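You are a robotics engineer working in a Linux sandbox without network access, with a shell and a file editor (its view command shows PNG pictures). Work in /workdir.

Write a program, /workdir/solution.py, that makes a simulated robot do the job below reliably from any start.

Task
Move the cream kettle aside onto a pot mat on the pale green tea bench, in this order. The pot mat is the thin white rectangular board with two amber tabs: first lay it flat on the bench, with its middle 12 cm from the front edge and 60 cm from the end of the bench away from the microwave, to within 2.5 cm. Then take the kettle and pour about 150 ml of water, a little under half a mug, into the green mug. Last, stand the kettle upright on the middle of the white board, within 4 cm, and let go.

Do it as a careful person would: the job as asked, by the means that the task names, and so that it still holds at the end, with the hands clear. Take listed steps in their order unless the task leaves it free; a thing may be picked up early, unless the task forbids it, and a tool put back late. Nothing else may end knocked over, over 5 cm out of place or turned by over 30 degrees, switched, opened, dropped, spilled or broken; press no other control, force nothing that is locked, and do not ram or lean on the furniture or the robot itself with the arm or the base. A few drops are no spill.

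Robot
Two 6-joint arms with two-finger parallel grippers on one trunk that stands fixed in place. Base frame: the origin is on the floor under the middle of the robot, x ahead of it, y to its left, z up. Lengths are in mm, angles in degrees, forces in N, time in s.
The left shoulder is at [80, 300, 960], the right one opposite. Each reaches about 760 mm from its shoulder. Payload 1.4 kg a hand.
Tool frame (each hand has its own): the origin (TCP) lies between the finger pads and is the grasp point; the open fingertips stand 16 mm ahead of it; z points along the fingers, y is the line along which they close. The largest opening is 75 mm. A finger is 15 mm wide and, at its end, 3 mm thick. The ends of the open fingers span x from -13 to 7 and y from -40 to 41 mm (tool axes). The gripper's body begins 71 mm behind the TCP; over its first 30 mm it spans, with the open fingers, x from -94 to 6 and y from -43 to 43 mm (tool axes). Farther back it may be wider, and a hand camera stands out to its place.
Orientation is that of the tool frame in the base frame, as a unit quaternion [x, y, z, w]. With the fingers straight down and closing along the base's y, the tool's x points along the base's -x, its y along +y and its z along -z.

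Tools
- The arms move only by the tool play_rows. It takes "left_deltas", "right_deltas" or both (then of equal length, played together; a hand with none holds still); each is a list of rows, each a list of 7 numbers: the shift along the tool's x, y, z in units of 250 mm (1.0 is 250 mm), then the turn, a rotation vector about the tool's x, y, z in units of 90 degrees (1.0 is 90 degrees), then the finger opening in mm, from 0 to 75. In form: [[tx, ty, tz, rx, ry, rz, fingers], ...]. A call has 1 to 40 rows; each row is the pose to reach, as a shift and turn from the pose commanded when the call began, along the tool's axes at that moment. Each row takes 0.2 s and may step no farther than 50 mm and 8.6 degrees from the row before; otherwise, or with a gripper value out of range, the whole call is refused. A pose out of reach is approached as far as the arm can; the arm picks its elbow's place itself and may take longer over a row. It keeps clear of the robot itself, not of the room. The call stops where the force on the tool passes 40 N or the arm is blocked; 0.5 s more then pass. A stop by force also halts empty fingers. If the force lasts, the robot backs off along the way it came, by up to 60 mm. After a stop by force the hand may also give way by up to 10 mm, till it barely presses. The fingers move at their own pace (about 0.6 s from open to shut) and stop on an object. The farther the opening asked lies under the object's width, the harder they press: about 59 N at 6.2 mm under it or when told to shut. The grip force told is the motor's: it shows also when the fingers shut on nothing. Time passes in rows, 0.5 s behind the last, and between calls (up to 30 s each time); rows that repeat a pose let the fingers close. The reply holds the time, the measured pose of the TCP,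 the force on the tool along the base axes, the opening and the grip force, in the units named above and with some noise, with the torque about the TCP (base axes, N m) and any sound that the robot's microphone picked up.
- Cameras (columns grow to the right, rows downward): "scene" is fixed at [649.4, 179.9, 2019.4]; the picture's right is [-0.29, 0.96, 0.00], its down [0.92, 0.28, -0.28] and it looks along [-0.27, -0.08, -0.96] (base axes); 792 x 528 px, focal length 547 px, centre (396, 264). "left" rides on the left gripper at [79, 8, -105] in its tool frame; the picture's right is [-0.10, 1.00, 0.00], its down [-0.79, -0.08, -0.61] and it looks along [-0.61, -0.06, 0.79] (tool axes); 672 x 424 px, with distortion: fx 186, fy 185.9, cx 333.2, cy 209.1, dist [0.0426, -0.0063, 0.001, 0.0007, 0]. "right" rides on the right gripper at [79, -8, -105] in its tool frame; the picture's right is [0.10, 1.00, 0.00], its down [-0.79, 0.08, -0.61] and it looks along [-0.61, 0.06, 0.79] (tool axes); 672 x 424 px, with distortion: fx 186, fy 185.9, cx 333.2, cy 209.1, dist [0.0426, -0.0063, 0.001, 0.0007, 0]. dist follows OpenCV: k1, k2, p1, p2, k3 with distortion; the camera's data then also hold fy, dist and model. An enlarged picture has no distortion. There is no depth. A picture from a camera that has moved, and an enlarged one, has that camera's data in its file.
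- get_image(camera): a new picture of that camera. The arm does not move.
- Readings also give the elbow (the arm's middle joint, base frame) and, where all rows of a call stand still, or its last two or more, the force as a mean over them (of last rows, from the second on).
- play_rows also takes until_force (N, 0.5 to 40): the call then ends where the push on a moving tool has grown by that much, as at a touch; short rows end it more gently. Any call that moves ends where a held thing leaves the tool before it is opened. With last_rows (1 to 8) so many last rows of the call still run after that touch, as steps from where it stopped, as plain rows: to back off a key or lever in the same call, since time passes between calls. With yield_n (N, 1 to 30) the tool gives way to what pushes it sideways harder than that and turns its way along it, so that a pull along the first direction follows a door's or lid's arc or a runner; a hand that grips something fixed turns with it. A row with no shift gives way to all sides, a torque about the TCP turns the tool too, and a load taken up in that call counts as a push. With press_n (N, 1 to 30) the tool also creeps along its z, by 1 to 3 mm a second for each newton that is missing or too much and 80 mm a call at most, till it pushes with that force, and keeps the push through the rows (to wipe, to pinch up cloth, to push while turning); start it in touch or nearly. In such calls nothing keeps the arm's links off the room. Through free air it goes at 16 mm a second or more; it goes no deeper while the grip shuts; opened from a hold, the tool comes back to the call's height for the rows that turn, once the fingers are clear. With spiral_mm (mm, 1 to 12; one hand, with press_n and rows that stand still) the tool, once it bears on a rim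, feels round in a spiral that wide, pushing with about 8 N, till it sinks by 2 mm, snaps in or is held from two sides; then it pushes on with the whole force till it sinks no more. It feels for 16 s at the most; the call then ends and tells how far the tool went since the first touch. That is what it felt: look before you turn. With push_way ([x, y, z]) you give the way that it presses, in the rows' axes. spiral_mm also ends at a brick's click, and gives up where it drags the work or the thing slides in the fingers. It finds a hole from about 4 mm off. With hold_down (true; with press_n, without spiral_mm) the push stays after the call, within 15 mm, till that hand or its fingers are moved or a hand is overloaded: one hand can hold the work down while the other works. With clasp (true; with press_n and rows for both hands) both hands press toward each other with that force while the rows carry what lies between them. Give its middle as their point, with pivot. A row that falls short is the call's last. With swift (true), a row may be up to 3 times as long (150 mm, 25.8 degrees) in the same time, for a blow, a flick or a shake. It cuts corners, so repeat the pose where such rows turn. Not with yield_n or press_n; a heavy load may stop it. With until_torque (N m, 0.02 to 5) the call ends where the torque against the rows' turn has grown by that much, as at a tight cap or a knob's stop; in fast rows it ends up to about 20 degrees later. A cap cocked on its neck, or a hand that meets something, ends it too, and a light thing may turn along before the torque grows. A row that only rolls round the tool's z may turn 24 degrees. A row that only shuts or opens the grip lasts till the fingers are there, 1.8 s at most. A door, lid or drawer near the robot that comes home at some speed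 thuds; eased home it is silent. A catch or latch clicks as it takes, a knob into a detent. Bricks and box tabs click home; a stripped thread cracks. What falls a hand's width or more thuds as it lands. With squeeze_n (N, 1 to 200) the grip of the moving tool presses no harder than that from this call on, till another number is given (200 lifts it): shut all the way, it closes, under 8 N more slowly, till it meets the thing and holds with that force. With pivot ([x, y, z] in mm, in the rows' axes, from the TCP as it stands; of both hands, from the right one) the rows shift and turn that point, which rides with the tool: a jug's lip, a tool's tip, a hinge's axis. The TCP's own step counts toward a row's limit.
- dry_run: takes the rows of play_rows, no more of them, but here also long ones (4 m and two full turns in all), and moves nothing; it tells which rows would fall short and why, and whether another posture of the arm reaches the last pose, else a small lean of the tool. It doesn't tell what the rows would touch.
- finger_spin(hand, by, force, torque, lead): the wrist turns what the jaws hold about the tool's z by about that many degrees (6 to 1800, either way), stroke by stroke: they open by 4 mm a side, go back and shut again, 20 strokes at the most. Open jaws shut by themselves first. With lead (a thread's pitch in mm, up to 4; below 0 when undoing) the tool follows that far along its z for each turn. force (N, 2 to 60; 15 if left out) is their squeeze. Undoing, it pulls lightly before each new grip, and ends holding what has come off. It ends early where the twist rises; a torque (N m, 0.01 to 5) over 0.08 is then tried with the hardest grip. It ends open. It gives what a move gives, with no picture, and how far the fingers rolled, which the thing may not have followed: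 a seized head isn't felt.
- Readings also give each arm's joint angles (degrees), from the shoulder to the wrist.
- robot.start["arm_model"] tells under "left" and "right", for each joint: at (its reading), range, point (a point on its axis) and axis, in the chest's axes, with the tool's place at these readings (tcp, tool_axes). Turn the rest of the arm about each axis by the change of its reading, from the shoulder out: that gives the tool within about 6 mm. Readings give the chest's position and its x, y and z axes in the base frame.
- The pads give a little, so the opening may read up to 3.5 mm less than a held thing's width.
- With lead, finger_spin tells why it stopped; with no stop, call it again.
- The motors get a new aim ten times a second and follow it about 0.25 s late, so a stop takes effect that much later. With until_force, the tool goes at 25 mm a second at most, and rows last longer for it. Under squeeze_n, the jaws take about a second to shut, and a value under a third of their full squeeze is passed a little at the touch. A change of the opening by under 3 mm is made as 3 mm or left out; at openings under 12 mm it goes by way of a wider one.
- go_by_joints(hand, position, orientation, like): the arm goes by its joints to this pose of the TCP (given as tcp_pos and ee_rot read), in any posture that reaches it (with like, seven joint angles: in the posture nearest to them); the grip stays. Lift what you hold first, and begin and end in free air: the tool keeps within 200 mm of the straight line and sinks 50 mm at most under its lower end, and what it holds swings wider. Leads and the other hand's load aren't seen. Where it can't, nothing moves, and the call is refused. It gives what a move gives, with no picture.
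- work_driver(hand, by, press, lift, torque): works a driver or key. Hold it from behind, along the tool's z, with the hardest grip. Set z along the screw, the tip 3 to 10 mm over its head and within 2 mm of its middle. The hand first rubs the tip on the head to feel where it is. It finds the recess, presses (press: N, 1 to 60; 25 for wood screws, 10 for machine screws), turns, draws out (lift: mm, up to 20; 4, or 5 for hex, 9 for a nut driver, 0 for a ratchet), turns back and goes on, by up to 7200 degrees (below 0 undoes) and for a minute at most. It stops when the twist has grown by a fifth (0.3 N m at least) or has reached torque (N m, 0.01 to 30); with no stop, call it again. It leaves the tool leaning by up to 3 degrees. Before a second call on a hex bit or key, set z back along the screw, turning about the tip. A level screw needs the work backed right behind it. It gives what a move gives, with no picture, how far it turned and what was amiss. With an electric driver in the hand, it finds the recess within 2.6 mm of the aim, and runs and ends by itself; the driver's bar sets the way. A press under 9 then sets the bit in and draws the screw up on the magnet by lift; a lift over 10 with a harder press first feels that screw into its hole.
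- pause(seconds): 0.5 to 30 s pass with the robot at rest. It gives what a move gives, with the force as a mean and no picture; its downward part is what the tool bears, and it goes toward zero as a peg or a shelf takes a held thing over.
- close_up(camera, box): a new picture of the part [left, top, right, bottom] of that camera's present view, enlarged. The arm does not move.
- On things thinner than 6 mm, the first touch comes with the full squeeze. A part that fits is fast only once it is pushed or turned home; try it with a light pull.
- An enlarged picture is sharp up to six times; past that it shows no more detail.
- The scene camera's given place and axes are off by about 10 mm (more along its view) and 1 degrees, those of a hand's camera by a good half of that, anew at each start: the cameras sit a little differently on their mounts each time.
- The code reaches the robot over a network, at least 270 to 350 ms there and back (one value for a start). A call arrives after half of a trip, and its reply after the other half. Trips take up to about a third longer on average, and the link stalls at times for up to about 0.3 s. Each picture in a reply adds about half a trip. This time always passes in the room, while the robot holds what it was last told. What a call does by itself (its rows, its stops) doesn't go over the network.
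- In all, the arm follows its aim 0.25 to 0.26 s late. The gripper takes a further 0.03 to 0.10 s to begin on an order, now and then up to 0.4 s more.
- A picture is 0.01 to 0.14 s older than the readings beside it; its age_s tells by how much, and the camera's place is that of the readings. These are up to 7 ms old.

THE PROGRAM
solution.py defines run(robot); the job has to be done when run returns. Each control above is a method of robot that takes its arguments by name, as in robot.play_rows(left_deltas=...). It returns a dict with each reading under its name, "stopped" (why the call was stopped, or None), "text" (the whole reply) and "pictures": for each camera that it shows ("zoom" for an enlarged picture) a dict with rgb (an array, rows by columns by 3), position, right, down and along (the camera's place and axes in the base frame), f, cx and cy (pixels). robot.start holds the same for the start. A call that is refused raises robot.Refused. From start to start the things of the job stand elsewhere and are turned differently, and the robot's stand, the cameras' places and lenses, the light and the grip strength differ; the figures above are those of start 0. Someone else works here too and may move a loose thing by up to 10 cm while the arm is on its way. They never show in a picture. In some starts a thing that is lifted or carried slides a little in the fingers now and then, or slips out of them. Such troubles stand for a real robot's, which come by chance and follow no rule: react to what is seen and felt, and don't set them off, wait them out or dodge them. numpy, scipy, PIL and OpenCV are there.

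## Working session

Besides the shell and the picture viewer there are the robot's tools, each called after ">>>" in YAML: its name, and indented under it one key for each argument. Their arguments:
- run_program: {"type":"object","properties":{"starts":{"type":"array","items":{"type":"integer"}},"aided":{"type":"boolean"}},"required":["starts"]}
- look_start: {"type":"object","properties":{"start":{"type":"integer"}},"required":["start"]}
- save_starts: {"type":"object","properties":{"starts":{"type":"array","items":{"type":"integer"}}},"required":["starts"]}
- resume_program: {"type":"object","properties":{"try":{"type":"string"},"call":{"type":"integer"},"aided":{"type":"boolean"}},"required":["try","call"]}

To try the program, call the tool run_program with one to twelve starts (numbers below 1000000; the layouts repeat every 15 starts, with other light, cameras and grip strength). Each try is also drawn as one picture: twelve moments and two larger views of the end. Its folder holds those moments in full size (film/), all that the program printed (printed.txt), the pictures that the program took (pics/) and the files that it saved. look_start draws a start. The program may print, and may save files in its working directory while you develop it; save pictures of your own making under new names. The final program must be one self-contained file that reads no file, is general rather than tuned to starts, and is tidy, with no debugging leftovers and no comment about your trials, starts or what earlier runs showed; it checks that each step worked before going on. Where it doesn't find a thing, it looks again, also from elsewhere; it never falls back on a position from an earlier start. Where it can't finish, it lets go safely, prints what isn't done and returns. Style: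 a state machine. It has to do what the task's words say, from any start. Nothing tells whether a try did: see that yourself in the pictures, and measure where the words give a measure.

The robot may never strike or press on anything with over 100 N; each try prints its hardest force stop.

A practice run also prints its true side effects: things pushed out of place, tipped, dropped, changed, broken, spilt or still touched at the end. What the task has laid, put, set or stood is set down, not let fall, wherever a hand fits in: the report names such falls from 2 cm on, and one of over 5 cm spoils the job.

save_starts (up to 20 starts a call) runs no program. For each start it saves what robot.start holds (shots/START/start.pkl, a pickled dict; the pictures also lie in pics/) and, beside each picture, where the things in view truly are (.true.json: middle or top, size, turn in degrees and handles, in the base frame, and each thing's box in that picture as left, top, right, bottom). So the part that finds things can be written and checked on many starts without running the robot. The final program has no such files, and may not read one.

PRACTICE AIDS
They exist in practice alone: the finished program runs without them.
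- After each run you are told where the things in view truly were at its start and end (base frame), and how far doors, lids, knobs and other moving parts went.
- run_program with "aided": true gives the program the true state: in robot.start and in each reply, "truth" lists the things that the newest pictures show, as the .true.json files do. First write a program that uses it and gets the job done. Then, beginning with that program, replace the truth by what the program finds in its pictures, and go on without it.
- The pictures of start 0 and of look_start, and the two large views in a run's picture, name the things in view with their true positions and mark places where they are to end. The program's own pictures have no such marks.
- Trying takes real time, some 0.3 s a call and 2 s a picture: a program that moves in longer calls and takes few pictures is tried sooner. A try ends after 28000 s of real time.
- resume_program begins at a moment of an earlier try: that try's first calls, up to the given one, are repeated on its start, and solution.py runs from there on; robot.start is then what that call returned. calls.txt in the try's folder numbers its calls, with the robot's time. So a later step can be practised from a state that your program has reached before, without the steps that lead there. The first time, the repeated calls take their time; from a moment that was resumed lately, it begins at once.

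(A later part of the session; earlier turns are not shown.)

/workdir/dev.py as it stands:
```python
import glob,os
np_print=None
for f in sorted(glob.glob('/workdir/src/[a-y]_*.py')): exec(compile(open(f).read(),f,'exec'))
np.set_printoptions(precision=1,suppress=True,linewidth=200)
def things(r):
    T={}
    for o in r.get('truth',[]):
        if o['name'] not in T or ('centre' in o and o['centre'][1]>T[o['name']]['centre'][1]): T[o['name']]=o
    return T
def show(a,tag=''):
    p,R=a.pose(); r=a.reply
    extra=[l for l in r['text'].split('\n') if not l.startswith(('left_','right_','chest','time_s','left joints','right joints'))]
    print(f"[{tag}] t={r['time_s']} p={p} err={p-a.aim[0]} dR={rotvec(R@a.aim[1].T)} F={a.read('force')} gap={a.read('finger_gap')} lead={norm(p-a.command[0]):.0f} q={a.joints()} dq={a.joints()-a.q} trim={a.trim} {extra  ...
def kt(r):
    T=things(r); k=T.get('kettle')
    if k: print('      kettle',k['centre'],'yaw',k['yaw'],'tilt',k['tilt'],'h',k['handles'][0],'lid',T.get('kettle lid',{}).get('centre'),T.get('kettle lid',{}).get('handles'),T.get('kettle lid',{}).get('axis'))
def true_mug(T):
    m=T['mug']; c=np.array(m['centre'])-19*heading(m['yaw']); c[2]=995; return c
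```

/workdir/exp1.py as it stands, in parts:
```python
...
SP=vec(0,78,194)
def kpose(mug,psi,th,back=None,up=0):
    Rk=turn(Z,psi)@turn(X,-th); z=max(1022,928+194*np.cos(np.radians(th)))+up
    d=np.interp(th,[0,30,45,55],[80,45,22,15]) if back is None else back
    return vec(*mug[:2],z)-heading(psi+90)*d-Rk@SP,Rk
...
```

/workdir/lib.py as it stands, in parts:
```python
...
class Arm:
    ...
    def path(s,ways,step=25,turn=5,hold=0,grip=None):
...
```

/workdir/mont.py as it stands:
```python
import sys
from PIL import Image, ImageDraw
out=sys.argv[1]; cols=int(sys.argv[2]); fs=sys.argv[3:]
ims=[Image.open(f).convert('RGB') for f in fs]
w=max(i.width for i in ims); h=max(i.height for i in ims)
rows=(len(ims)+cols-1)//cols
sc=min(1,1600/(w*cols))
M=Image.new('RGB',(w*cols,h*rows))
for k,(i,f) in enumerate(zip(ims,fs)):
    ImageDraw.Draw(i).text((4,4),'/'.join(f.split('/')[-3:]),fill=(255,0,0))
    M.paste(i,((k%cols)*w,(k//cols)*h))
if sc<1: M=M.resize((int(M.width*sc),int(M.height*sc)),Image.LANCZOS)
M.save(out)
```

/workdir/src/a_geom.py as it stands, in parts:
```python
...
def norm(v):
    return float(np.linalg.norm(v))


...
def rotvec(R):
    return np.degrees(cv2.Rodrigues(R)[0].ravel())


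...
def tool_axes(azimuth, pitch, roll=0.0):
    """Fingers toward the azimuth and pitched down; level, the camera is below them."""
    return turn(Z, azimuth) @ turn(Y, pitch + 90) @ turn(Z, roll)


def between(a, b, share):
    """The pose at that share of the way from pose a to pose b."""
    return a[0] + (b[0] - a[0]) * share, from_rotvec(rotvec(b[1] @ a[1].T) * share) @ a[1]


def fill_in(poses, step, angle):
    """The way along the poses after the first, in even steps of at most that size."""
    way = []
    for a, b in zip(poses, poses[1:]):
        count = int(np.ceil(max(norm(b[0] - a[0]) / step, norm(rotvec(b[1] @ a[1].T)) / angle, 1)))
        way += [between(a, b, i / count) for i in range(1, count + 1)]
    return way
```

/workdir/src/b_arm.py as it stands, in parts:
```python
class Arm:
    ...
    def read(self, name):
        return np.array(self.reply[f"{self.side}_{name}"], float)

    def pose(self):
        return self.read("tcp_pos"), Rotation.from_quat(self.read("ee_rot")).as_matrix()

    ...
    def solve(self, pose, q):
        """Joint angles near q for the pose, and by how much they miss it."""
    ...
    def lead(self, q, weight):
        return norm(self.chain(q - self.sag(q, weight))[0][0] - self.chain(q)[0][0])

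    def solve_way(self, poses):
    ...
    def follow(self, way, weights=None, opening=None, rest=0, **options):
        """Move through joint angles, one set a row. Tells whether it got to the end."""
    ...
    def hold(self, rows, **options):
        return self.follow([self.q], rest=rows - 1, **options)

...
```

>>> run_program:
  starts: [13,1]
  aided: true

```text
start 13: the program ran to its end; ended at 78 s after 52 calls; force stops 0; side effects: kettle tipped; kettle is still touched; kettle doesn't lie flat; picture: runs/011_start13/film.png
truly, at the start (base frame, mm): place mat blank middle [472.0, -237.0, 902.0], turned -90.0 degrees; tea bench top [608.0, 100.0, 900.0], turned -90.0 degrees; kettle middle [688.0, 87.0, 1014.0], turned -90.0 degrees; mug middle [447.0, 234.0, 947.0], turned 135.0 degrees; microwave power dial middle [438.0, 417.0, 1094.0], turned to 180.0 degrees (shut 0.0, open 180.0); teaspoon middle [417.0, -520.0, 907.0], turned -90.0 degrees; kitchen scale tare button middle [489.0, -555.0, 919.0], slid to -0.0 (shut 0.0, open 2.0); tea bench first drawer middle [511.0, 430.0, 797.0], slid to 0.0 (shut 0.0, open 320.0); kitchen scale middle [575.0, -500.0, 909.0], turned -90.0 degrees; microwave door middle [466.0, 646.0, 1041.0], turned to 0.0 degrees (shut 0.0, open 100.0); kettle switch middle [591.0, 63.0, 938.0], turned to 0.0 degrees (shut 0.0, open 14.0); tea bench second drawer middle [511.0, -230.0, 797.0], slid to 0.0 (shut 0.0, open 320.0); toaster browning dial middle [587.0, -230.0, 938.0], turned to 100.0 degrees (shut 0.0, open 250.0); kettle lid middle [689.0, 115.0, 1115.0], turned to -0.0 degrees (shut 0.0, open 82.0); kettle base middle [688.0, 118.0, 911.0], turned -90.0 degrees
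truly, at the end (base frame, mm): place mat blank middle [472.0, -237.0, 902.0], turned -90.0 degrees; kettle middle [299.0, 104.0, 1057.0], turned -169.0 degrees; mug middle [447.0, 234.0, 947.0], turned 135.0 degrees; kettle lid middle [383.0, 113.0, 1118.0], turned to -0.0 degrees (shut 0.0, open 82.0); kettle switch middle [218.0, 192.0, 1019.0], turned to -0.0 degrees (shut 0.0, open 14.0); microwave power dial middle [438.0, 417.0, 1094.0], turned to 180.0 degrees (shut 0.0, open 180.0); microwave timer dial middle [438.0, 417.0, 997.0], turned to 0.0 degrees (shut 0.0, open 300.0); kettle base middle [688.0, 118.0, 911.0], turned -90.0 degrees
truly, parts that move: microwave power dial turns from 0 (shut) to 180 (open) degrees: 180 at the start, 180 to 180 on the way, 180 at the end; kitchen scale tare button slides from 0 (shut) to 2 (open) mm: -0 at the start, -0 to -0 on the way, -0 at the end; tea bench first drawer slides from 0 (shut) to 320 (open) mm: 0 at the start, 0 to 0 on the way, 0 at the end; microwave door turns from 0 (shut) to 100 (open) degrees: 0 at the start, 0 to 0 on the way, 0 at the end; kettle switch turns from 0 (shut) to 14 (open) degrees: 0 at the start, 0 to 0 on the way, -0 at the end; tea bench second drawer slides from 0 (shut) to 320 (open) mm: 0 at the start, 0 to 0 on the way, 0 at the end; toaster browning dial turns from 0 (shut) to 250 (open) degrees: 100 at the start, 100 to 100 on the way, 100 at the end; kettle lid turns from 0 (shut) to 82 (open) degrees: -0 at the start, -0 to -0 on the way, -0 at the end
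16.9] gap=22.8 lead=42 q=[ -2.7 -24.2 128.2 -13.1  21.1  72.4] dq=[-0.3  0.2  0.  -2.1 -1.4  1.1] trim=[-0.2  0.3  0.1  0.  -0.2  1.7] 
      kettle [312.0, 117.0, 1086.0] yaw 170.0 tilt 68 h [288.0, 126.0, 1178.0] lid [414.0, 132.0, 1099.0] [[442.0, 135.0, 1093.0]] [0.13, -0.98, 0.13]
   want h [ 321.4  140.3 1185.1] lid [ 427.5  201.6 1099.8]
[72.0] t=66.6 p=[ 331.4  145.1 1191.2] err=[-2.   0.7  5.2] dR=[-0.1 -1.2 -1.3] F=[ -5.1  -1.8 -17. ] gap=22.8 lead=39 q=[ -3.3 -22.7 126.3 -12.9  20.3  74.2] dq=[-0.2  0.4 -0.6 -1.5 -1.5  0.6] trim=[-0.2  0.3  0.1  0.  -0.2  1.7] 
      kettle [314.0, 118.0, 1093.0] yaw 168.0 tilt 69 h [293.0, 128.0, 1185.0] lid [417.0, 133.0, 1104.0] [[445.0, 136.0, 1097.0]] [0.13, -0.98, 0.14]
   want h [ 326.4  143.2 1190. ] lid [ 429.9  202.9 1100.6]
[74.0] t=68.7 p=[ 336.7  148.  1194.5] err=[-1.7  0.6  4. ] dR=[-0.5 -0.7 -1.2] F=[ -2.1  -0.8 -14.5] gap=22.8 lead=39 q=[ -4.1 -21.4 125.4 -13.8  19.5  77.1] dq=[-0.4  0.4 -0.3 -1.9 -1.6  1.1] trim=[-0.2  0.3  0.1  0.  -0.2  1.7] 
      kettle [315.0, 120.0, 1097.0] yaw 164.0 tilt 71 h [297.0, 132.0, 1190.0] lid [419.0, 134.0, 1104.0] [[446.0, 138.0, 1096.0]] [0.14, -0.98, 0.15]
   want h [ 331.6  146.2 1194.8] lid [ 432.3  204.3 1101.2]
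[76.0] t=70.8 p=[ 340.7  151.  1200. ] err=[-2.9  0.7  5.1] dR=[-0.5 -1.2 -1.4] F=[ -3.   -1.3 -11.6] gap=22.8 lead=37 q=[ -4.7 -20.2 124.4 -15.3  18.8  80.1] dq=[-0.3  0.3 -0.1 -2.8 -1.6  1.7] trim=[-0.2  0.3  0.1  0.  -0.2  1.7] 
      kettle [316.0, 121.0, 1104.0] yaw 160.0 tilt 73 h [301.0, 134.0, 1196.0] lid [420.0, 135.0, 1108.0] [[447.0, 138.0, 1099.0]] [0.14, -0.98, 0.17]
   want h [ 336.8  149.2 1199.4] lid [ 434.7  205.7 1101.8]
[78.0] t=72.8 p=[ 346.   153.6 1203.1] err=[-2.9  0.2  4.1] dR=[-0.2 -1.1 -1.3] F=[ -4.1  -1.1 -13. ] gap=22.8 lead=36 q=[ -5.1 -19.  123.1 -15.1  18.4  81.9] dq=[-0.1  0.1 -0.2 -2.  -1.4  1.1] trim=[-0.2  0.3  0.1  0.  -0.2  1.7] 
      kettle [319.0, 122.0, 1108.0] yaw 157.0 tilt 75 h [306.0, 137.0, 1200.0] lid [422.0, 137.0, 1108.0] [[449.0, 140.0, 1099.0]] [0.14, -0.97, 0.17]
   want h [ 342.3  152.3 1203.7] lid [ 437.1  207.1 1102.3]
[back] t=76.8 p=[ 264.4  103.6 1151.4] err=[ 1.5 -0.2  6.2] dR=[-0.8 -2.1 -0.4] F=[ 1.7  0.7 -8.5] gap=22.8 lead=68 q=[ 12.3 -43.  137.7  -1.9  38.2  40.1] dq=[-0.4  0.1  0.3 -3.1 -0.7  0.5] trim=[-0.2  0.3  0.1  0.  -0.2  1.7] 
      kettle [299.0, 104.0, 1058.0] yaw -169.0 tilt 39 h [237.0, 91.0, 1128.0] lid [383.0, 113.0, 1118.0] [[411.0, 117.0, 1126.0]] [0.15, -0.99, -0.05]

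start 1: the program ran to its end; ended at 71 s after 51 calls; force stops 0; side effects: kettle tipped; kettle is still touched; kettle doesn't lie flat; picture: runs/011_start1/film.png
truly, at the start (base frame, mm): place mat blank middle [446.0, -35.0, 902.0], turned -90.0 degrees; tea bench top [608.0, 250.0, 900.0], turned -90.0 degrees; kettle middle [688.0, 237.0, 1014.0], turned -90.0 degrees; mug middle [474.0, 459.0, 947.0], turned 50.0 degrees; teaspoon middle [370.0, -340.0, 907.0], turned -90.0 degrees; kitchen scale tare button middle [442.0, -375.0, 919.0], slid to -0.0 (shut 0.0, open 2.0); microwave timer dial middle [438.0, 566.0, 997.0], turned to 0.0 degrees (shut 0.0, open 300.0); microwave power dial middle [438.0, 566.0, 1094.0], turned to 180.0 degrees (shut 0.0, open 180.0); kettle switch middle [591.0, 213.0, 938.0], turned to 0.0 degrees (shut 0.0, open 14.0); kitchen scale middle [528.0, -320.0, 909.0], turned -90.0 degrees; toaster cancel button middle [543.0, 10.0, 938.0], slid to -0.0 (shut 0.0, open 2.0); kettle lid middle [689.0, 265.0, 1115.0], turned to -0.0 degrees (shut 0.0, open 82.0); kettle base middle [688.0, 268.0, 911.0], turned -90.0 degrees; tea bench first drawer middle [511.0, 580.0, 797.0], slid to 0.0 (shut 0.0, open 320.0); toaster browning dial middle [540.0, -50.0, 938.0], turned to 100.0 degrees (shut 0.0, open 250.0)
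truly, at the end (base frame, mm): place mat blank middle [446.0, -35.0, 902.0], turned -90.0 degrees; tea bench top [608.0, 250.0, 900.0], turned -90.0 degrees; kettle middle [374.0, 294.0, 1074.0], turned -125.0 degrees; mug middle [474.0, 459.0, 947.0], turned 51.0 degrees; kettle lid middle [421.0, 364.0, 1136.0], turned to -0.0 degrees (shut 0.0, open 82.0); kettle switch middle [258.0, 294.0, 1027.0], turned to -0.0 degrees (shut 0.0, open 14.0); microwave power dial middle [438.0, 566.0, 1094.0], turned to 180.0 degrees (shut 0.0, open 180.0); microwave timer dial middle [438.0, 566.0, 997.0], turned to 0.0 degrees (shut 0.0, open 300.0); toaster cancel button middle [543.0, 10.0, 938.0], slid to -0.0 (shut 0.0, open 2.0); toaster browning dial middle [540.0, -50.0, 938.0], turned to 100.0 degrees (shut 0.0, open 250.0); kettle base middle [688.0, 268.0, 911.0], turned -90.0 degrees; toaster lever middle [649.0, -20.0, 1026.0], slid to -0.0 (shut 0.0, open 76.0)
truly, parts that move: kitchen scale tare button slides from 0 (shut) to 2 (open) mm: -0 at the start, -0 to -0 on the way, -0 at the end; microwave timer dial turns from 0 (shut) to 300 (open) degrees: 0 at the start, 0 to 0 on the way, 0 at the end; microwave power dial turns from 0 (shut) to 180 (open) degrees: 180 at the start, 180 to 180 on the way, 180 at the end; kettle switch turns from 0 (shut) to 14 (open) degrees: 0 at the start, 0 to 0 on the way, -0 at the end; toaster cancel button slides from 0 (shut) to 2 (open) mm: -0 at the start, -0 to -0 on the way, -0 at the end; kettle lid turns from 0 (shut) to 82 (open) degrees: -0 at the start, -0 to -0 on the way, -0 at the end; tea bench first drawer slides from 0 (shut) to 320 (open) mm: 0 at the start, 0 to 0 on the way, 0 at the end; toaster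 browning dial turns from 0 (shut) to 250 (open) degrees: 100 at the start, 100 to 100 on the way, 100 at the end
.7  0.9 -0.3  0.1] ['stops so far: 1']
      kettle [384.0, 315.0, 1091.0] yaw -134.0 tilt 70 h [369.0, 303.0, 1184.0] lid [443.0, 401.0, 1100.0] [[459.0, 423.0, 1092.0]] [0.82, -0.57, 0.06]
   want h [ 381.5  305.4 1185.1] lid [ 442.8  411.5 1099.8]
[72.0] t=60.6 p=[ 388.9  316.7 1187.4] err=[-2.2  1.8  2.8] dR=[-0.2 -0.6 -0.3] F=[ -1.9  -2.4 -13.7] gap=22.0 lead=41 q=[-34.1 -18.3 124.2 -15.4  20.5  72.9] dq=[-0.7  0.   0.2 -1.9 -1.1  1.5] trim=[-0.3  1.1 -0.7  0.9 -0.3  0.1] ['stops so far: 1']
      kettle [383.0, 317.0, 1094.0] yaw -135.0 tilt 72 h [371.0, 308.0, 1188.0] lid [443.0, 403.0, 1098.0] [[459.0, 425.0, 1090.0]] [0.82, -0.57, 0.06]
   want h [ 384.4  310.4 1190. ] lid [ 444.1  413.9 1100.6]
[74.0] t=62.4 p=[ 391.2  321.5 1191.5] err=[-2.8  1.6  2.4] dR=[-0.3 -0.5 -0.9] F=[ -2.9  -3.9 -15.7] gap=22.0 lead=40 q=[-34.7 -16.8 122.9 -16.1  19.3  75.4] dq=[-0.7  0.3  0.2 -2.2 -1.6  1.6] trim=[-0.3  1.1 -0.7  0.9 -0.3  0.1] ['stops so far: 1']
      kettle [384.0, 319.0, 1098.0] yaw -138.0 tilt 74 h [373.0, 313.0, 1192.0] lid [445.0, 404.0, 1099.0] [[461.0, 426.0, 1090.0]] [0.81, -0.58, 0.06]
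   want h [ 387.4  315.6 1194.8] lid [ 445.5  416.3 1101.2]
[76.0] t=64.2 p=[ 394.6  326.7 1196.8] err=[-2.4  1.7  3.4] dR=[-0.2 -0.6 -0.9] F=[ -1.1  -2.5 -16.2] gap=22.0 lead=38 q=[-35.2 -15.5 121.4 -16.6  18.8  77.9] dq=[-0.6  0.3  0.  -2.3 -1.5  1.7] trim=[-0.3  1.1 -0.7  0.9 -0.3  0.1] ['stops so far: 1']
      kettle [385.0, 321.0, 1104.0] yaw -140.0 tilt 76 h [376.0, 319.0, 1198.0] lid [446.0, 406.0, 1101.0] [[462.0, 428.0, 1091.0]] [0.81, -0.58, 0.06]
   want h [ 390.4  320.9 1199.4] lid [ 446.9  418.7 1101.8]
[78.0] t=66.0 p=[ 397.5  331.3 1201.7] err=[-2.5  1.1  4.1] dR=[-0.4 -0.5 -0.5] F=[ -2.8  -3.9 -12.7] gap=22.0 lead=36 q=[-35.7 -14.4 120.  -16.6  18.6  80.3] dq=[-0.5  0.1 -0.1 -1.8 -1.2  1.7] trim=[-0.3  1.1 -0.7  0.9 -0.3  0.1] ['stops so far: 1']
      kettle [387.0, 323.0, 1109.0] yaw -142.0 tilt 78 h [379.0, 323.0, 1204.0] lid [447.0, 408.0, 1103.0] [[462.0, 430.0, 1091.0]] [0.82, -0.57, 0.07]
   want h [ 393.6  326.3 1203.7] lid [ 448.3  421.1 1102.3]
[back] t=69.7 p=[ 352.7  246.1 1152.8] err=[1.9 1.1 8.5] dR=[ 1.7 -3.   0.1] F=[ 3.8  3.2 -8.8] gap=22.0 lead=64 q=[-19.4 -38.3 135.5  -4.4  36.9  36.1] dq=[ 0.2 -0.1 -0.4 -2.2  0.2 -0.9] trim=[-0.3  1.1 -0.7  0.9 -0.3  0.1] ['stops so far: 1']
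      kettle [374.0, 294.0, 1074.0] yaw -125.0 tilt 38 h [336.0, 242.0, 1143.0] lid [421.0, 364.0, 1136.0] [[436.0, 387.0, 1144.0]] [0.83, -0.56, 0.02]
```

```bash
ls /workdir/runs
```

```text
002_start13
003_start13
004_start13
005_start13
006_start13
007_start13
008_start13
009_start13
010_start13
011_start1
011_start13
```

```bash
cd /workdir; head -18 runs/011_start13/printed.txt; echo; head -18 runs/011_start1/printed.txt; ls runs/011_start13/pics/*.png
```

```text
mug [460.4 220.6 995. ]
[pre] t=5.4 p=[ 582.8    1.  1055.5] err=[ 1.4 -0.   2.9] dR=[-0.1  0.  -0. ] F=[-7.9  6.5 -1.1] gap=65.0 lead=4 q=[ 39.4  29.5  89.7 -22.7 129.2   8.2] dq=[-0.1  0.  -0.8  0.8 -0.1  0.1] trim=[0. 0. 0. 0. 0. 0.] 
[in] t=8.7 p=[ 690.8    1.1 1034.6] err=[-0.2  0.1  1.6] dR=[ 0.1  0.  -0. ] F=[-12.9   6.4  -0.8] gap=65.0 lead=7 q=[ 32.2  52.5  55.9 -12.4 122.    7.1] dq=[-0.  -0.1 -0.1  0.3 -0.1 -0. ] trim=[0. 0. 0. 0. 0. 0.] 
[settled] t=8.7 p=[ 690.8    1.1 1034.6] err=[-0.2  0.1  1.6] dR=[ 0.1  0.  -0. ] F=[-12.9   6.4  -0.8] gap=65.0 lead=7 q=[ 32.2  52.5  55.9 -12.4 122.    7.1] dq=[-0.  -0.1 -0.1  0.3 -0.1 -0. ] trim=[0. 0. 0. 0. 0. 0.] 
[shut] t=11.0 p=[ 690.4   -1.1 1034.1] err=[-0.6 -2.1  1.1] dR=[ 0.2  0.2 -0.8] F=[-1.5  0.3  0.8] gap=22.8 lead=8 q=[ 32.2  52.4  56.  -12.4 121.3   7. ] dq=[-0.  -0.2 -0.   0.3 -0.8 -0.1] trim=[0. 0. 0. 0. 0. 0.] 
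psi -60
[preload] t=12.9 p=[ 691.1    0.7 1038.5] err=[ 0.1 -0.3  5.5] dR=[ 0.8 -0.3 -0.6] F=[ -7.9   5.  -11.1] gap=22.8 lead=90 q=[ 32.2  52.3  55.7 -12.4 121.5   6.1] dq=[-0.  -0.3 -0.3  0.3 -0.6 -1. ] trim=[0. 0. 0. 0. 0. 0.] 
37 [144, 143, 143, 143, 143, 141, 139, 138, 136, 134, 133, 131, 132, 134, 135, 136, 138, 139, 140, 141, 142, 142, 142, 141, 140, 138, 135, 132, 129, 125, 121, 116, 110, 104, 98, 91, 83]
[carried] t=21.3 p=[ 254.1  100.7 1148. ] err=[-4.2 -0.4  5.6] dR=[ 0.3 -2.  -0.9] F=[ 3.6 -3.  -5.8] gap=22.8 lead=77 q=[ 14.6 -45.1 137.4   2.3  40.1  36.5] dq=[ 0.3 -0.7 -0.7  0.4 -0.6 -1.2] trim=[0. 0. 0. 0. 0. 0.] 
[settled] t=24.7 p=[ 259.4  101.4 1141.5] err=[ 1.1  0.3 -0.9] dR=[-0.2  0.2  0.2] F=[ -1.2  -0.5 -16.8] gap=22.8 lead=84 q=[ 14.2 -44.3 138.3   1.6  40.8  37.9] dq=[-0.1  0.1  0.2 -0.3  0.1  0.2] trim=[-0.2  0.3  0.1  0.  -0.2  1.7] 
      kettle [294.0, 100.0, 1050.0] yaw -170.0 tilt 40 h [233.0, 89.0, 1121.0] lid [379.0, 114.0, 1110.0] [[406.0, 119.0, 1118.0]] [0.17, -0.98, 0.0]
   want h [ 250.4   99.3 1142. ] lid [ 379.5  173.8 1134.7]
view [ 33.3  36.9  51.7   0.3  22.3 -94.6]
[view] t=34.1 p=[ 483.3  145.5 1249.1] err=[-2.5  1.5  5.5] dR=[ 0.6 -1.3  0.9] F=[-0.8 -1.4 -1.5] gap=74.9 lead=5 q=[ 33.4  37.5  50.4   0.   21.5 -95. ] dq=[ 0.1  0.6 -1.3 -0.3 -0.8 -0.4] trim=[0. 0. 0. 0. 0. 0.] 
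      kettle [295.0, 100.0, 1051.0] yaw -170.0 tilt 39 h [233.0, 89.0, 1122.0] lid [379.0, 114.0, 1112.0] [[406.0, 120.0, 1120.0]] [0.17, -0.98, -0.01]
[44.0] t=37.5 p=[ 273.3  110.3 1152.7] err=[0.5 0.8 2.8] dR=[-0.4 -0.6 -0.4] F=[ -3.8  -0.6 -13.9] gap=22.8 lead=71 q=[  9.  -40.1 136.   -1.2  34.6  43.6] dq=[-0.5  0.2 -0.2 -0.8 -0.9  0.2] trim=[-0.2  0.3  0.1  0.  -0.2  1.7] 
      kettle [301.0, 104.0, 1059.0] yaw -172.0 tilt 44 h [245.0, 97.0, 1135.0] lid [390.0, 120.0, 1112.0] [[418.0, 125.0, 1117.0]] [0.16, -0.99, 0.03]
   want h [ 264.9  107.7 1150.3] lid [ 392.6  181.4 1127.4]

mug [461.8 444.4 995. ]
[pre] t=5.3 p=[ 582.3  151.9 1053.2] err=[0.9 0.9 0.6] dR=[-0.1  0.   0.2] F=[-4.5  2.8  0.1] gap=65.0 lead=4 q=[ 22.   13.7 112.9 -31.3 112.    6.2] dq=[-0.1  0.  -0.3  0.1  0.   0.2] trim=[0. 0. 0. 0. 0. 0.] 
[in] t=8.6 p=[ 691.8  151.9 1033.1] err=[0.8 0.9 0.1] dR=[-0.2  0.3 -0.2] F=[-10.1   2.7  -0.1] gap=65.0 lead=5 q=[ 17.1  36.4  84.3 -25.3 106.8   5.7] dq=[-0.2 -0.  -0.2  0.4 -0.4  0.2] trim=[0. 0. 0. 0. 0. 0.] 
[settled] t=8.6 p=[ 691.8  151.9 1033.1] err=[0.8 0.9 0.1] dR=[-0.2  0.3 -0.2] F=[-10.1   2.7  -0.1] gap=65.0 lead=5 q=[ 17.1  36.4  84.3 -25.3 106.8   5.7] dq=[-0.2 -0.  -0.2  0.4 -0.4  0.2] trim=[0. 0. 0. 0. 0. 0.] 
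[shut] t=10.6 p=[ 691.6  150.4 1034.2] err=[ 0.6 -0.6  1.2] dR=[ 2.6  0.  -1. ] F=[-3.6  1.1  1. ] gap=23.0 lead=7 q=[ 17.3  36.5  84.2 -25.5 106.4   2.9] dq=[ 0.   0.1 -0.3  0.2 -0.8 -2.6] trim=[0. 0. 0. 0. 0. 0.] 
psi -30
[preload] t=12.9 p=[ 691.5  149.8 1034.7] err=[0. 0. 0.] dR=[0. 0. 0.] F=[-1.1 -0.3 -1. ] gap=23.0 lead=0 q=[ 17.3  36.4  84.1 -25.3 106.2   2.1] dq=[0. 0. 0. 0. 0. 0.] trim=[0. 0. 0. 0. 0. 0.] ['stops so far: 1', 'stopped in row 5 (left hand): the arm was blocked; the commanded pose is now the measured one']
31 [158, 158, 158, 158, 158, 157, 155, 154, 153, 151, 150, 149, 149, 150, 150, 151, 150, 150, 149, 147, 144, 141, 137, 133, 128, 122, 116, 109, 100, 91, 82]
[carried] t=20.3 p=[ 343.2  237.6 1146.6] err=[-4.9 -2.8  5. ] dR=[ 0.7 -1.8 -0.2] F=[ 3.5 -0.4 -6.6] gap=23.0 lead=76 q=[-17.9 -41.2 137.2  -2.3  38.3  35.1] dq=[ 0.2 -1.7  0.5 -0.7 -0.   0. ] trim=[0. 0. 0. 0. 0. 0.] ['stops so far: 1']
[settled] t=22.4 p=[ 348.3  240.6 1143.3] err=[0.2 0.2 1.7] dR=[ 0.1 -0.2 -0.2] F=[ -1.1   0.9 -12.6] gap=23.0 lead=79 q=[-18.2 -39.4 136.3  -1.5  37.9  35. ] dq=[-0.1  0.1 -0.4  0.1 -0.4 -0.1] trim=[-0.3  1.1 -0.7  0.9 -0.3  0.1] ['stops so far: 1']
      kettle [374.0, 290.0, 1069.0] yaw -121.0 tilt 40 h [342.0, 236.0, 1140.0] lid [417.0, 364.0, 1129.0] [[430.0, 388.0, 1136.0]] [0.87, -0.5, 0.02]
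   want h [ 340.5  234.4 1142. ] lid [ 415.   363.5 1134.7]
view [  43.7   39.    37.     0.1   29.5 -105.7]
[view] t=32.1 p=[ 403.6  205.  1332.8] err=[ 0.4  5.1 -7.9] dR=[-0.  -0.5  0.8] F=[-5.7 -5.1 -5.2] gap=75.0 lead=9 q=[  43.9   40.    37.2   -0.9   28.9 -106.2] dq=[ 0.2  1.   0.2 -1.  -0.6 -0.5] trim=[0. 0. 0. 0. 0. 0.] ['stops so far: 1']
      kettle [374.0, 290.0, 1070.0] yaw -121.0 tilt 39 h [342.0, 236.0, 1141.0] lid [417.0, 364.0, 1130.0] [[430.0, 389.0, 1138.0]] [0.87, -0.5, 0.02]
[44.0] t=35.1 p=[ 356.7  254.8 1150.7] err=[ 0.3 -0.   1.8] dR=[ 0.2 -0.6 -0.2] F=[ -2.   -1.5 -13.6] gap=23.0 lead=71 q=[-22.4 -35.3 134.4  -4.1  33.6  40.9] dq=[-0.1  0.  -0.1 -0.5 -0.2  0. ] trim=[-0.3  1.1 -0.7  0.9 -0.3  0.1] ['stops so far: 1']
      kettle [379.0, 297.0, 1072.0] yaw -121.0 tilt 45 h [350.0, 249.0, 1149.0] lid [424.0, 376.0, 1123.0] [[438.0, 401.0, 1128.0]] [0.87, -0.5, 0.02]
   want h [ 348.9  248.9 1150.3] lid [ 422.6  376.6 1127.4]
runs/011_start13/pics/000_left.png
runs/011_start13/pics/000_right.png
runs/011_start13/pics/000_scene.png
runs/011_start13/pics/012_scene.png
runs/011_start13/pics/015_right.png
runs/011_start13/pics/016_zoom.png
runs/011_start13/pics/018_zoom.png
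runs/011_start13/pics/021_zoom.png
runs/011_start13/pics/023_zoom.png
runs/011_start13/pics/025_zoom.png
runs/011_start13/pics/028_zoom.png
runs/011_start13/pics/030_zoom.png
runs/011_start13/pics/032_zoom.png
runs/011_start13/pics/035_zoom.png
runs/011_start13/pics/037_zoom.png
runs/011_start13/pics/039_zoom.png
runs/011_start13/pics/042_zoom.png
runs/011_start13/pics/044_zoom.png
runs/011_start13/pics/046_zoom.png
runs/011_start13/pics/049_zoom.png
runs/011_start13/pics/051_zoom.png
runs/011_start13/pics/053_zoom.png
runs/011_start13/pics/056_zoom.png
runs/011_start13/pics/058_zoom.png
runs/011_start13/pics/059_zoom.png
runs/011_start13/pics/062_zoom.png
runs/011_start13/pics/063_zoom.png
```

View /workdir/runs/011_start13/film.png

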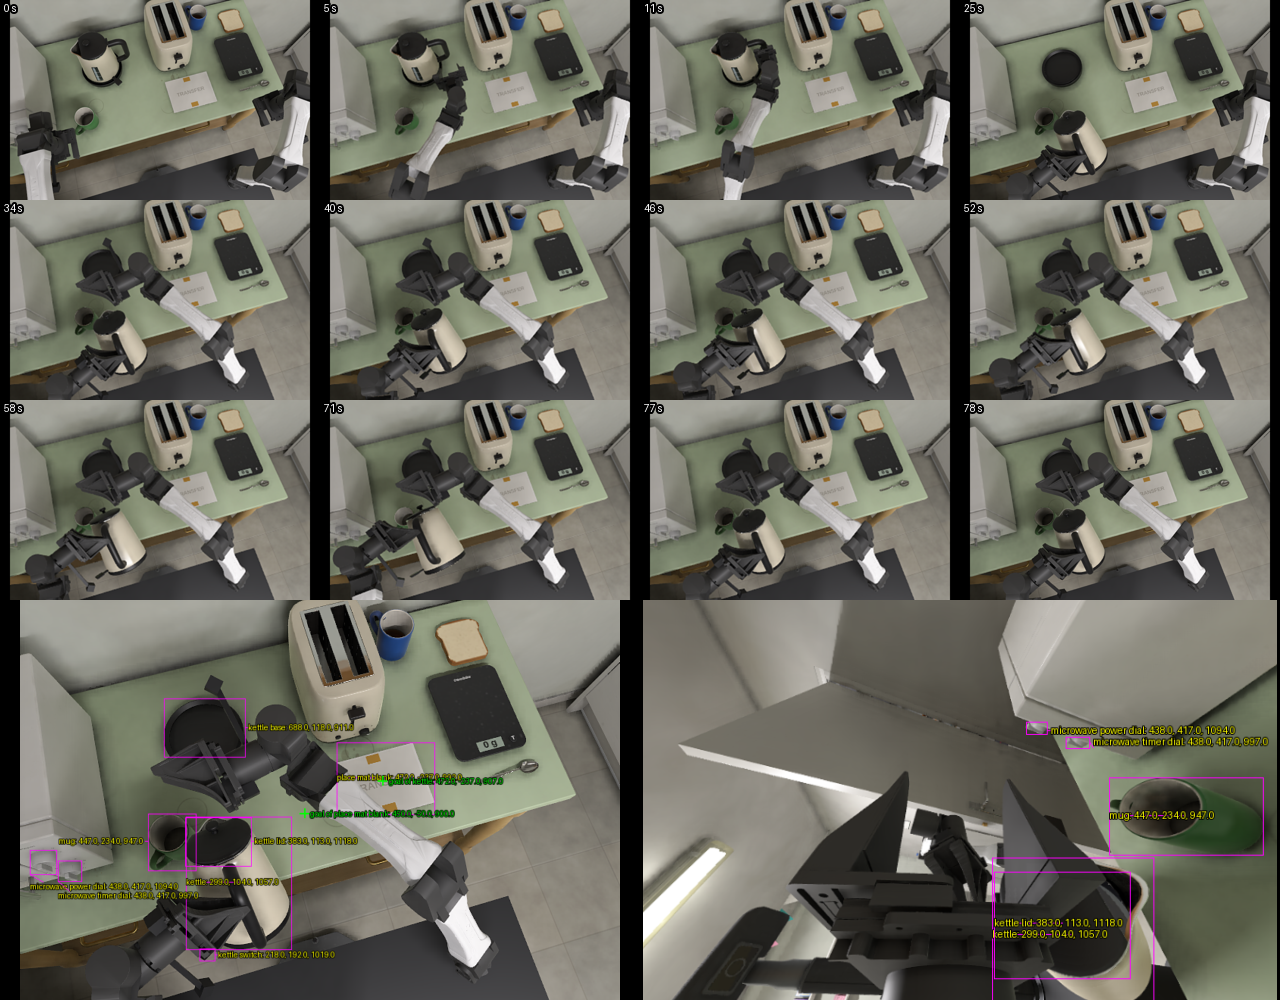

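```bash
cd /workdir; f=(runs/011_start1/pics/*zoom.png); python3 mont.py tmp/m.png 4 ${f[0]} ${f[4]} ${f[8]} ${f[11]} ${f[13]} ${f[14]} ${f[15]} ${f[16]} ${f[17]} ${f[18]} ${f[19]} ${f[20]}; f=(runs/011_start13/pics/*zoom.png); python3 mont.py tmp/m2.png 3 ${f[0]} ${f[8]} ${f[18]} ${f[19]} ${f[21]} runs/011_start13/pics/012_scene.png
```

```text
(no output)
```

View /workdir/tmp/m.png

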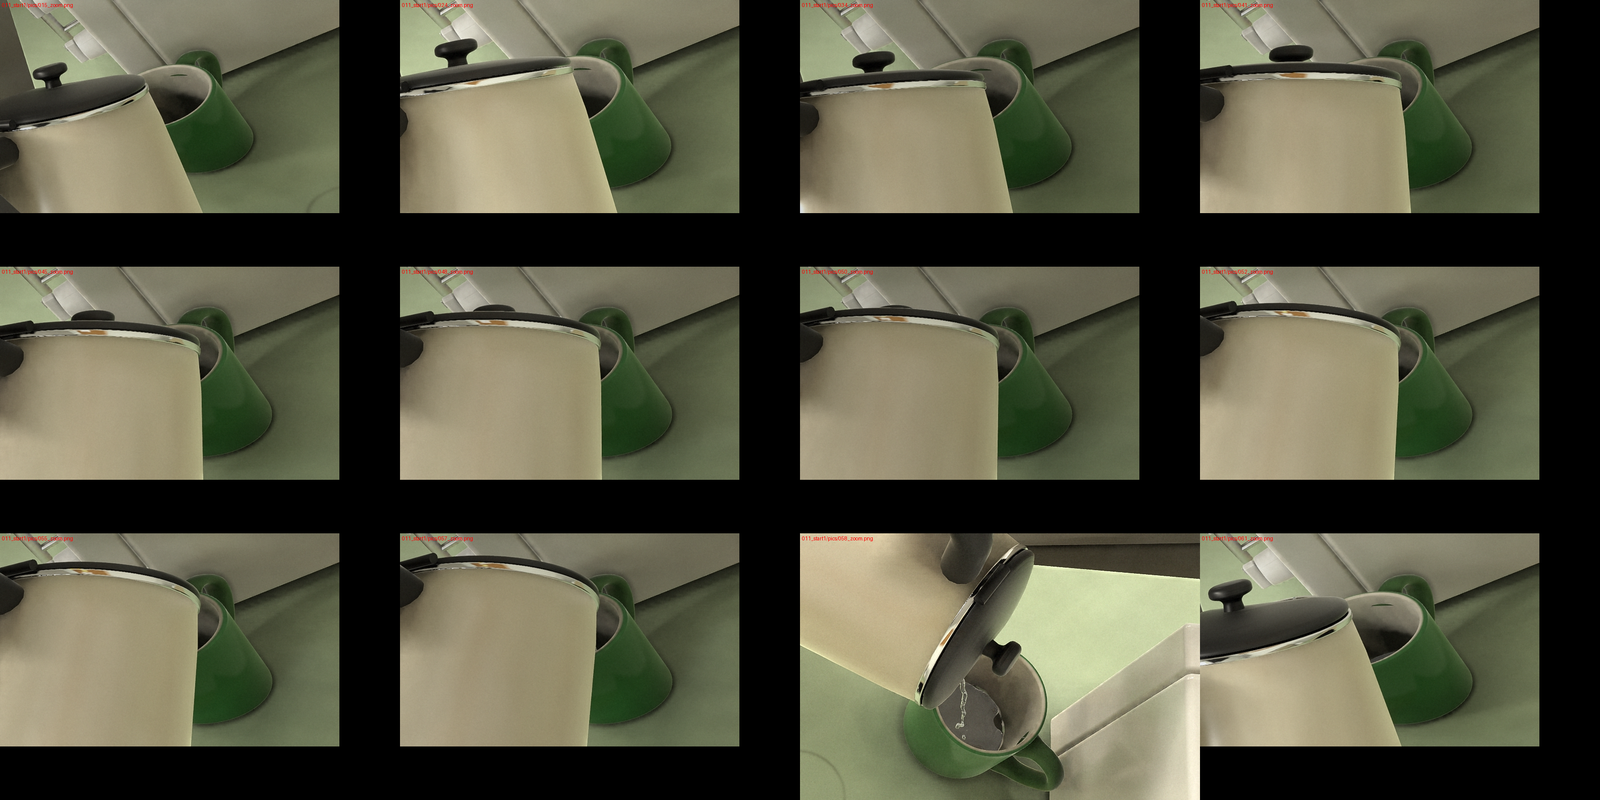

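View /workdir/tmp/m2.png

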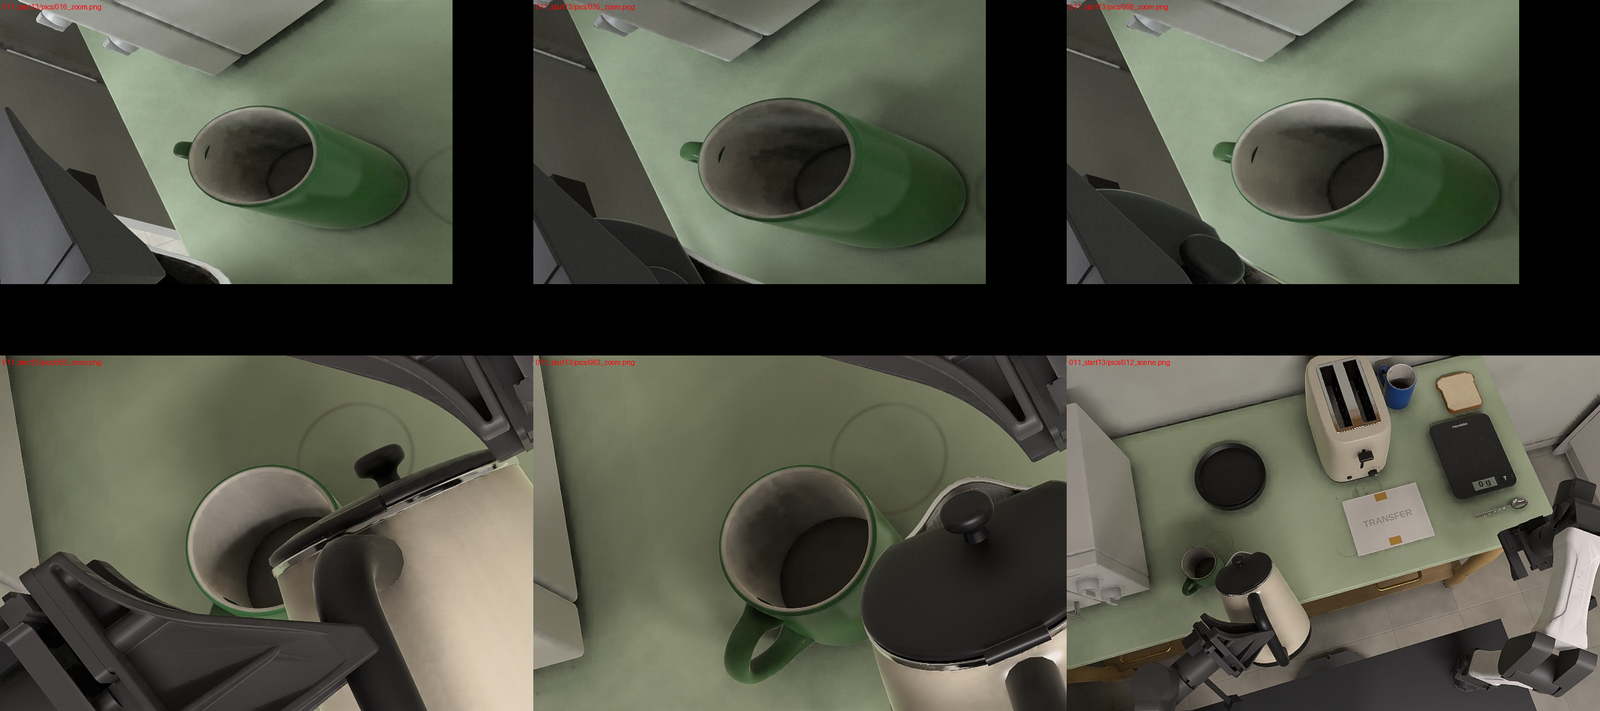

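```bash
cd /workdir; python3 mont.py tmp/m.png 2 runs/009_start13/pics/010_left.png runs/009_start13/pics/019_left.png $(ls runs/00[2-6]_start13/pics/*left.png | grep -v 000_ | head -4); ls runs/00[2-6]_start13/pics/*.png | grep -v 000_; cat runs/009_start13/calls.txt | cut -c1-150
```

```text
runs/002_start13/pics/001_zoom.png
runs/002_start13/pics/002_zoom.png
runs/002_start13/pics/003_zoom.png
runs/003_start13/pics/005_left.png
runs/003_start13/pics/006_zoom.png
runs/003_start13/pics/008_left.png
runs/003_start13/pics/009_zoom.png
runs/003_start13/pics/012_left.png
runs/003_start13/pics/013_zoom.png
runs/003_start13/pics/015_zoom.png
runs/003_start13/pics/018_scene.png
runs/003_start13/pics/020_scene.png
runs/003_start13/pics/022_scene.png
runs/003_start13/pics/024_scene.png
runs/003_start13/pics/025_left.png
runs/003_start13/pics/026_zoom.png
runs/004_start13/pics/004_left.png
runs/004_start13/pics/007_left.png
runs/004_start13/pics/009_left.png
runs/004_start13/pics/012_left.png
runs/004_start13/pics/014_left.png
runs/004_start13/pics/017_left.png
runs/004_start13/pics/019_left.png
runs/004_start13/pics/022_left.png
runs/004_start13/pics/024_left.png
runs/004_start13/pics/027_left.png
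runs/004_start13/pics/028_zoom.png
runs/005_start13/pics/004_left.png
runs/005_start13/pics/007_left.png
runs/005_start13/pics/009_left.png
runs/005_start13/pics/012_left.png
runs/005_start13/pics/014_left.png
runs/005_start13/pics/017_left.png
runs/005_start13/pics/019_zoom.png
runs/006_start13/pics/008_left.png
1 5.8 s play_rows
2 9.5 s play_rows
3 12.0 s play_rows
4 13.8 s play_rows
5 19.8 s play_rows
6 20.1 s get_image
7 20.7 s get_image
8 23.8 s pause
9 25.9 s play_rows
10 26.3 s get_image
11 28.6 s play_rows
12 29.0 s get_image
13 31.3 s play_rows
14 31.7 s get_image
```

View /workdir/tmp/m.png

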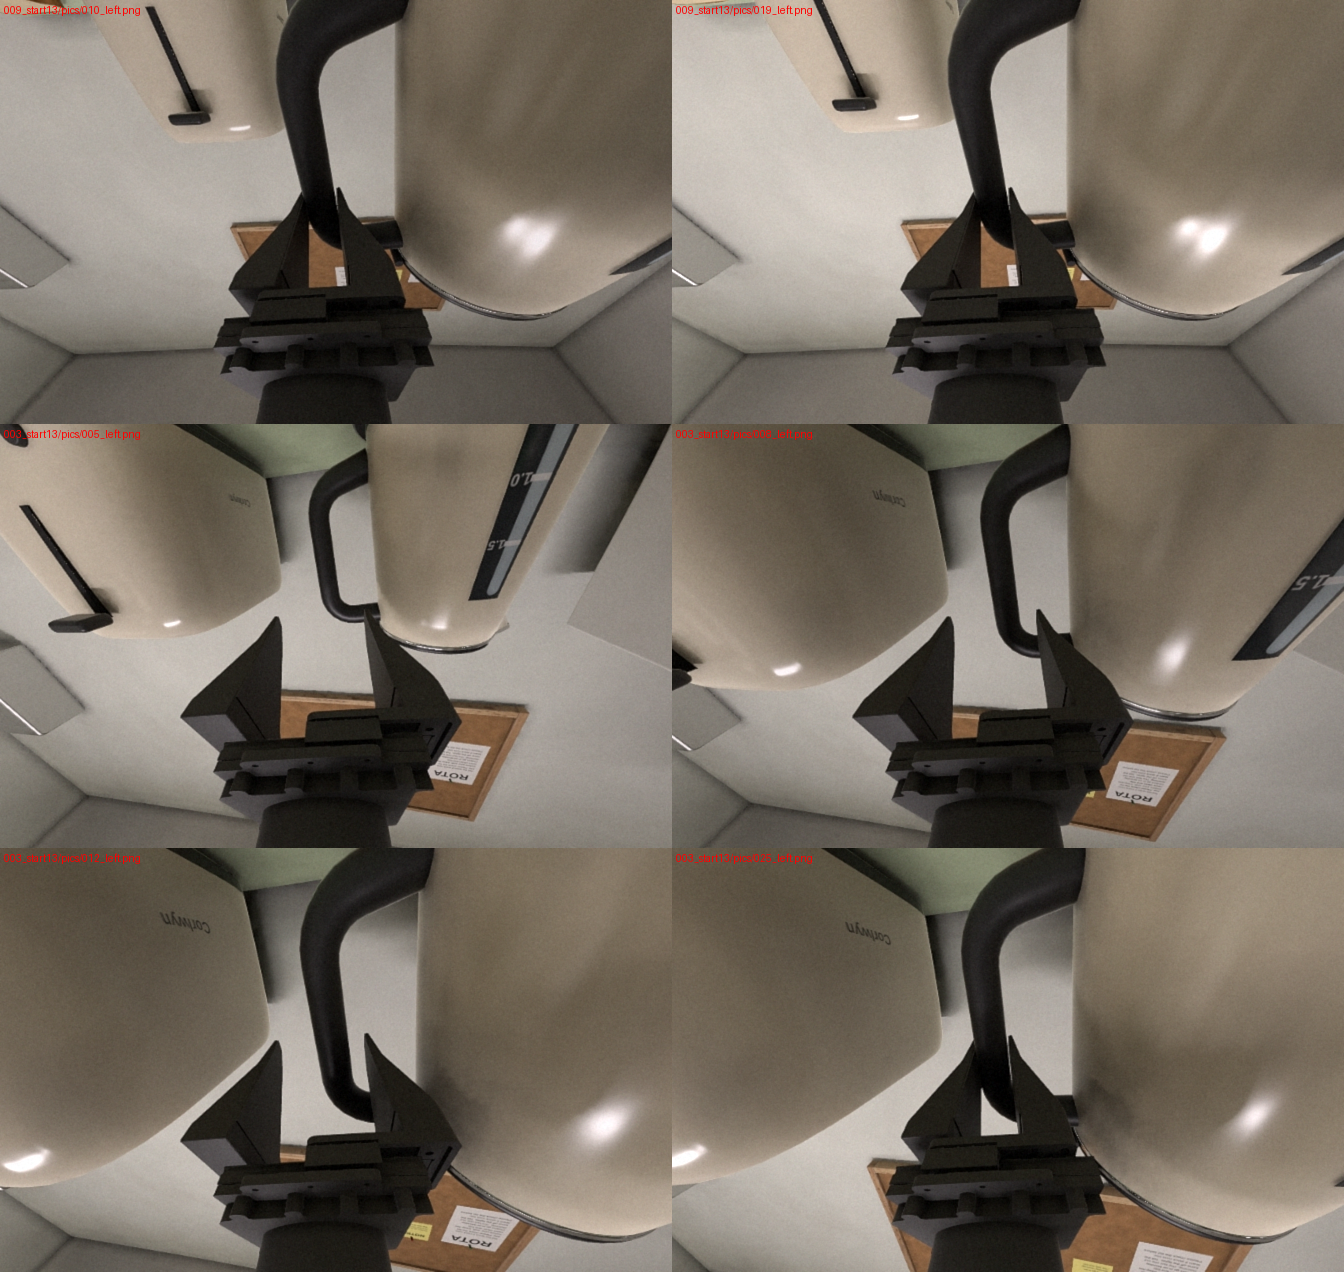

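```bash
cd /workdir; cat > exp2.py <<'E'
import sys; sys.path.insert(0,'/workdir')
from dev import *
from exp1 import kpose,hand_zoom,SP
DEPTH=28; UP=4
def true_k(r):
    T=things(r); lid=T['kettle lid']; x=np.array(lid['axis']); x/=norm(x)
    h=np.array(T['kettle']['handles'][0]); d=np.array(lid['handles'][0])-h; d-=x*(d@x); d/=norm(d)
    a=np.arctan2(109,138); n=np.cross(x,d); y=d*np.cos(a)-n*np.sin(a); R=np.c_[x,y,np.cross(x,y)]
    return h-R@vec(0,-125,113),R
def slip(robot,L,g,Rg,tag):
    r=robot.get_image(camera='scene'); K,Rk=true_k(r); p,R=L.pose()
    print('   SLIP',tag,'grip in kettle',Rk.T@(p-K)-g,'rot (kettle axes)',rotvec(Rg@(Rk.T@R).T),'spout',K+Rk@SP,'tilt %.1f'%np.degrees(np.arccos(Rk[2,2])),'gf',L.read('grip_force'))
    robot.get_image(camera='left')
def run(robot):
    s=robot.start; T=things(s)
    L=Arm(robot,'left')
    h0=np.array(T['kettle']['handles'][0]); K0=h0+[0,125,-113]
    mug=true_mug(T); print('mug',mug)
    R=tool_axes(0,5,-4)
    h=h0+[0,7,UP]+R[:,2]*DEPTH
    L.go((vec(330,260,1080),tool_axes(-10,65)),(vec(420,h[1]+110,1130),tool_axes(-20,30)),(h-130*R[:,2]+[0,0,10],R),opening=62)
    L.go((h,R),step=12); show(L,'in')
    L.hold(5,opening=0); show(L,'shut')
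    g,Rg=L.pose(); g=g-K0
    slip(robot,L,g,Rg,'shut')
    def tool(k): return k[0]+k[1]@g,k[1]@Rg
    L.load_at=Rg.T@(vec(0,0,60)-g)
    for psi in range(-20,-90,-2):
        q=np.array([0,-20,120,0,40,60.])
        for _ in range(3): q,e=L.solve(tool(kpose(mug,psi,75)),q)
        if q[4]<26: break
    print('psi',psi)
    L.follow([L.q]*3,weights=np.linspace(2,7,3)); show(L,'preload')
    I=np.eye(3); end=kpose(mug,psi,45)
    mid=between((K0,I),end,.55); mid[0][2]=1045
    ks=fill_in([(K0,I),(K0+[-8,0,24],I)],5,5)+fill_in([(K0+[-8,0,24],I),(K0+[-65,0,95],I)],14,5)+fill_in([(K0+[-65,0,95],I),mid,end],18,3.2)
    way=L.solve_way([tool(k) for k in ks]); print(len(way),[round(L.lead(q,13.5)) for q in way])
    W=np.minimum(13.5,9+1.5*np.arange(len(way)))
    ok=L.follow(way,weights=W); show(L,'carried')
    slip(robot,L,g,Rg,'carried')
    L.go(tool(kpose(mug,psi,55)),tool(kpose(mug,psi,68)),angle=3); show(L,'68')
    slip(robot,L,g,Rg,'68')
    L.go(tool(kpose(mug,psi,55)),tool(kpose(mug,psi,45)),angle=6); show(L,'45')
    slip(robot,L,g,Rg,'45')
E
cp exp2.py solution.py
```

```text
(no output)
```

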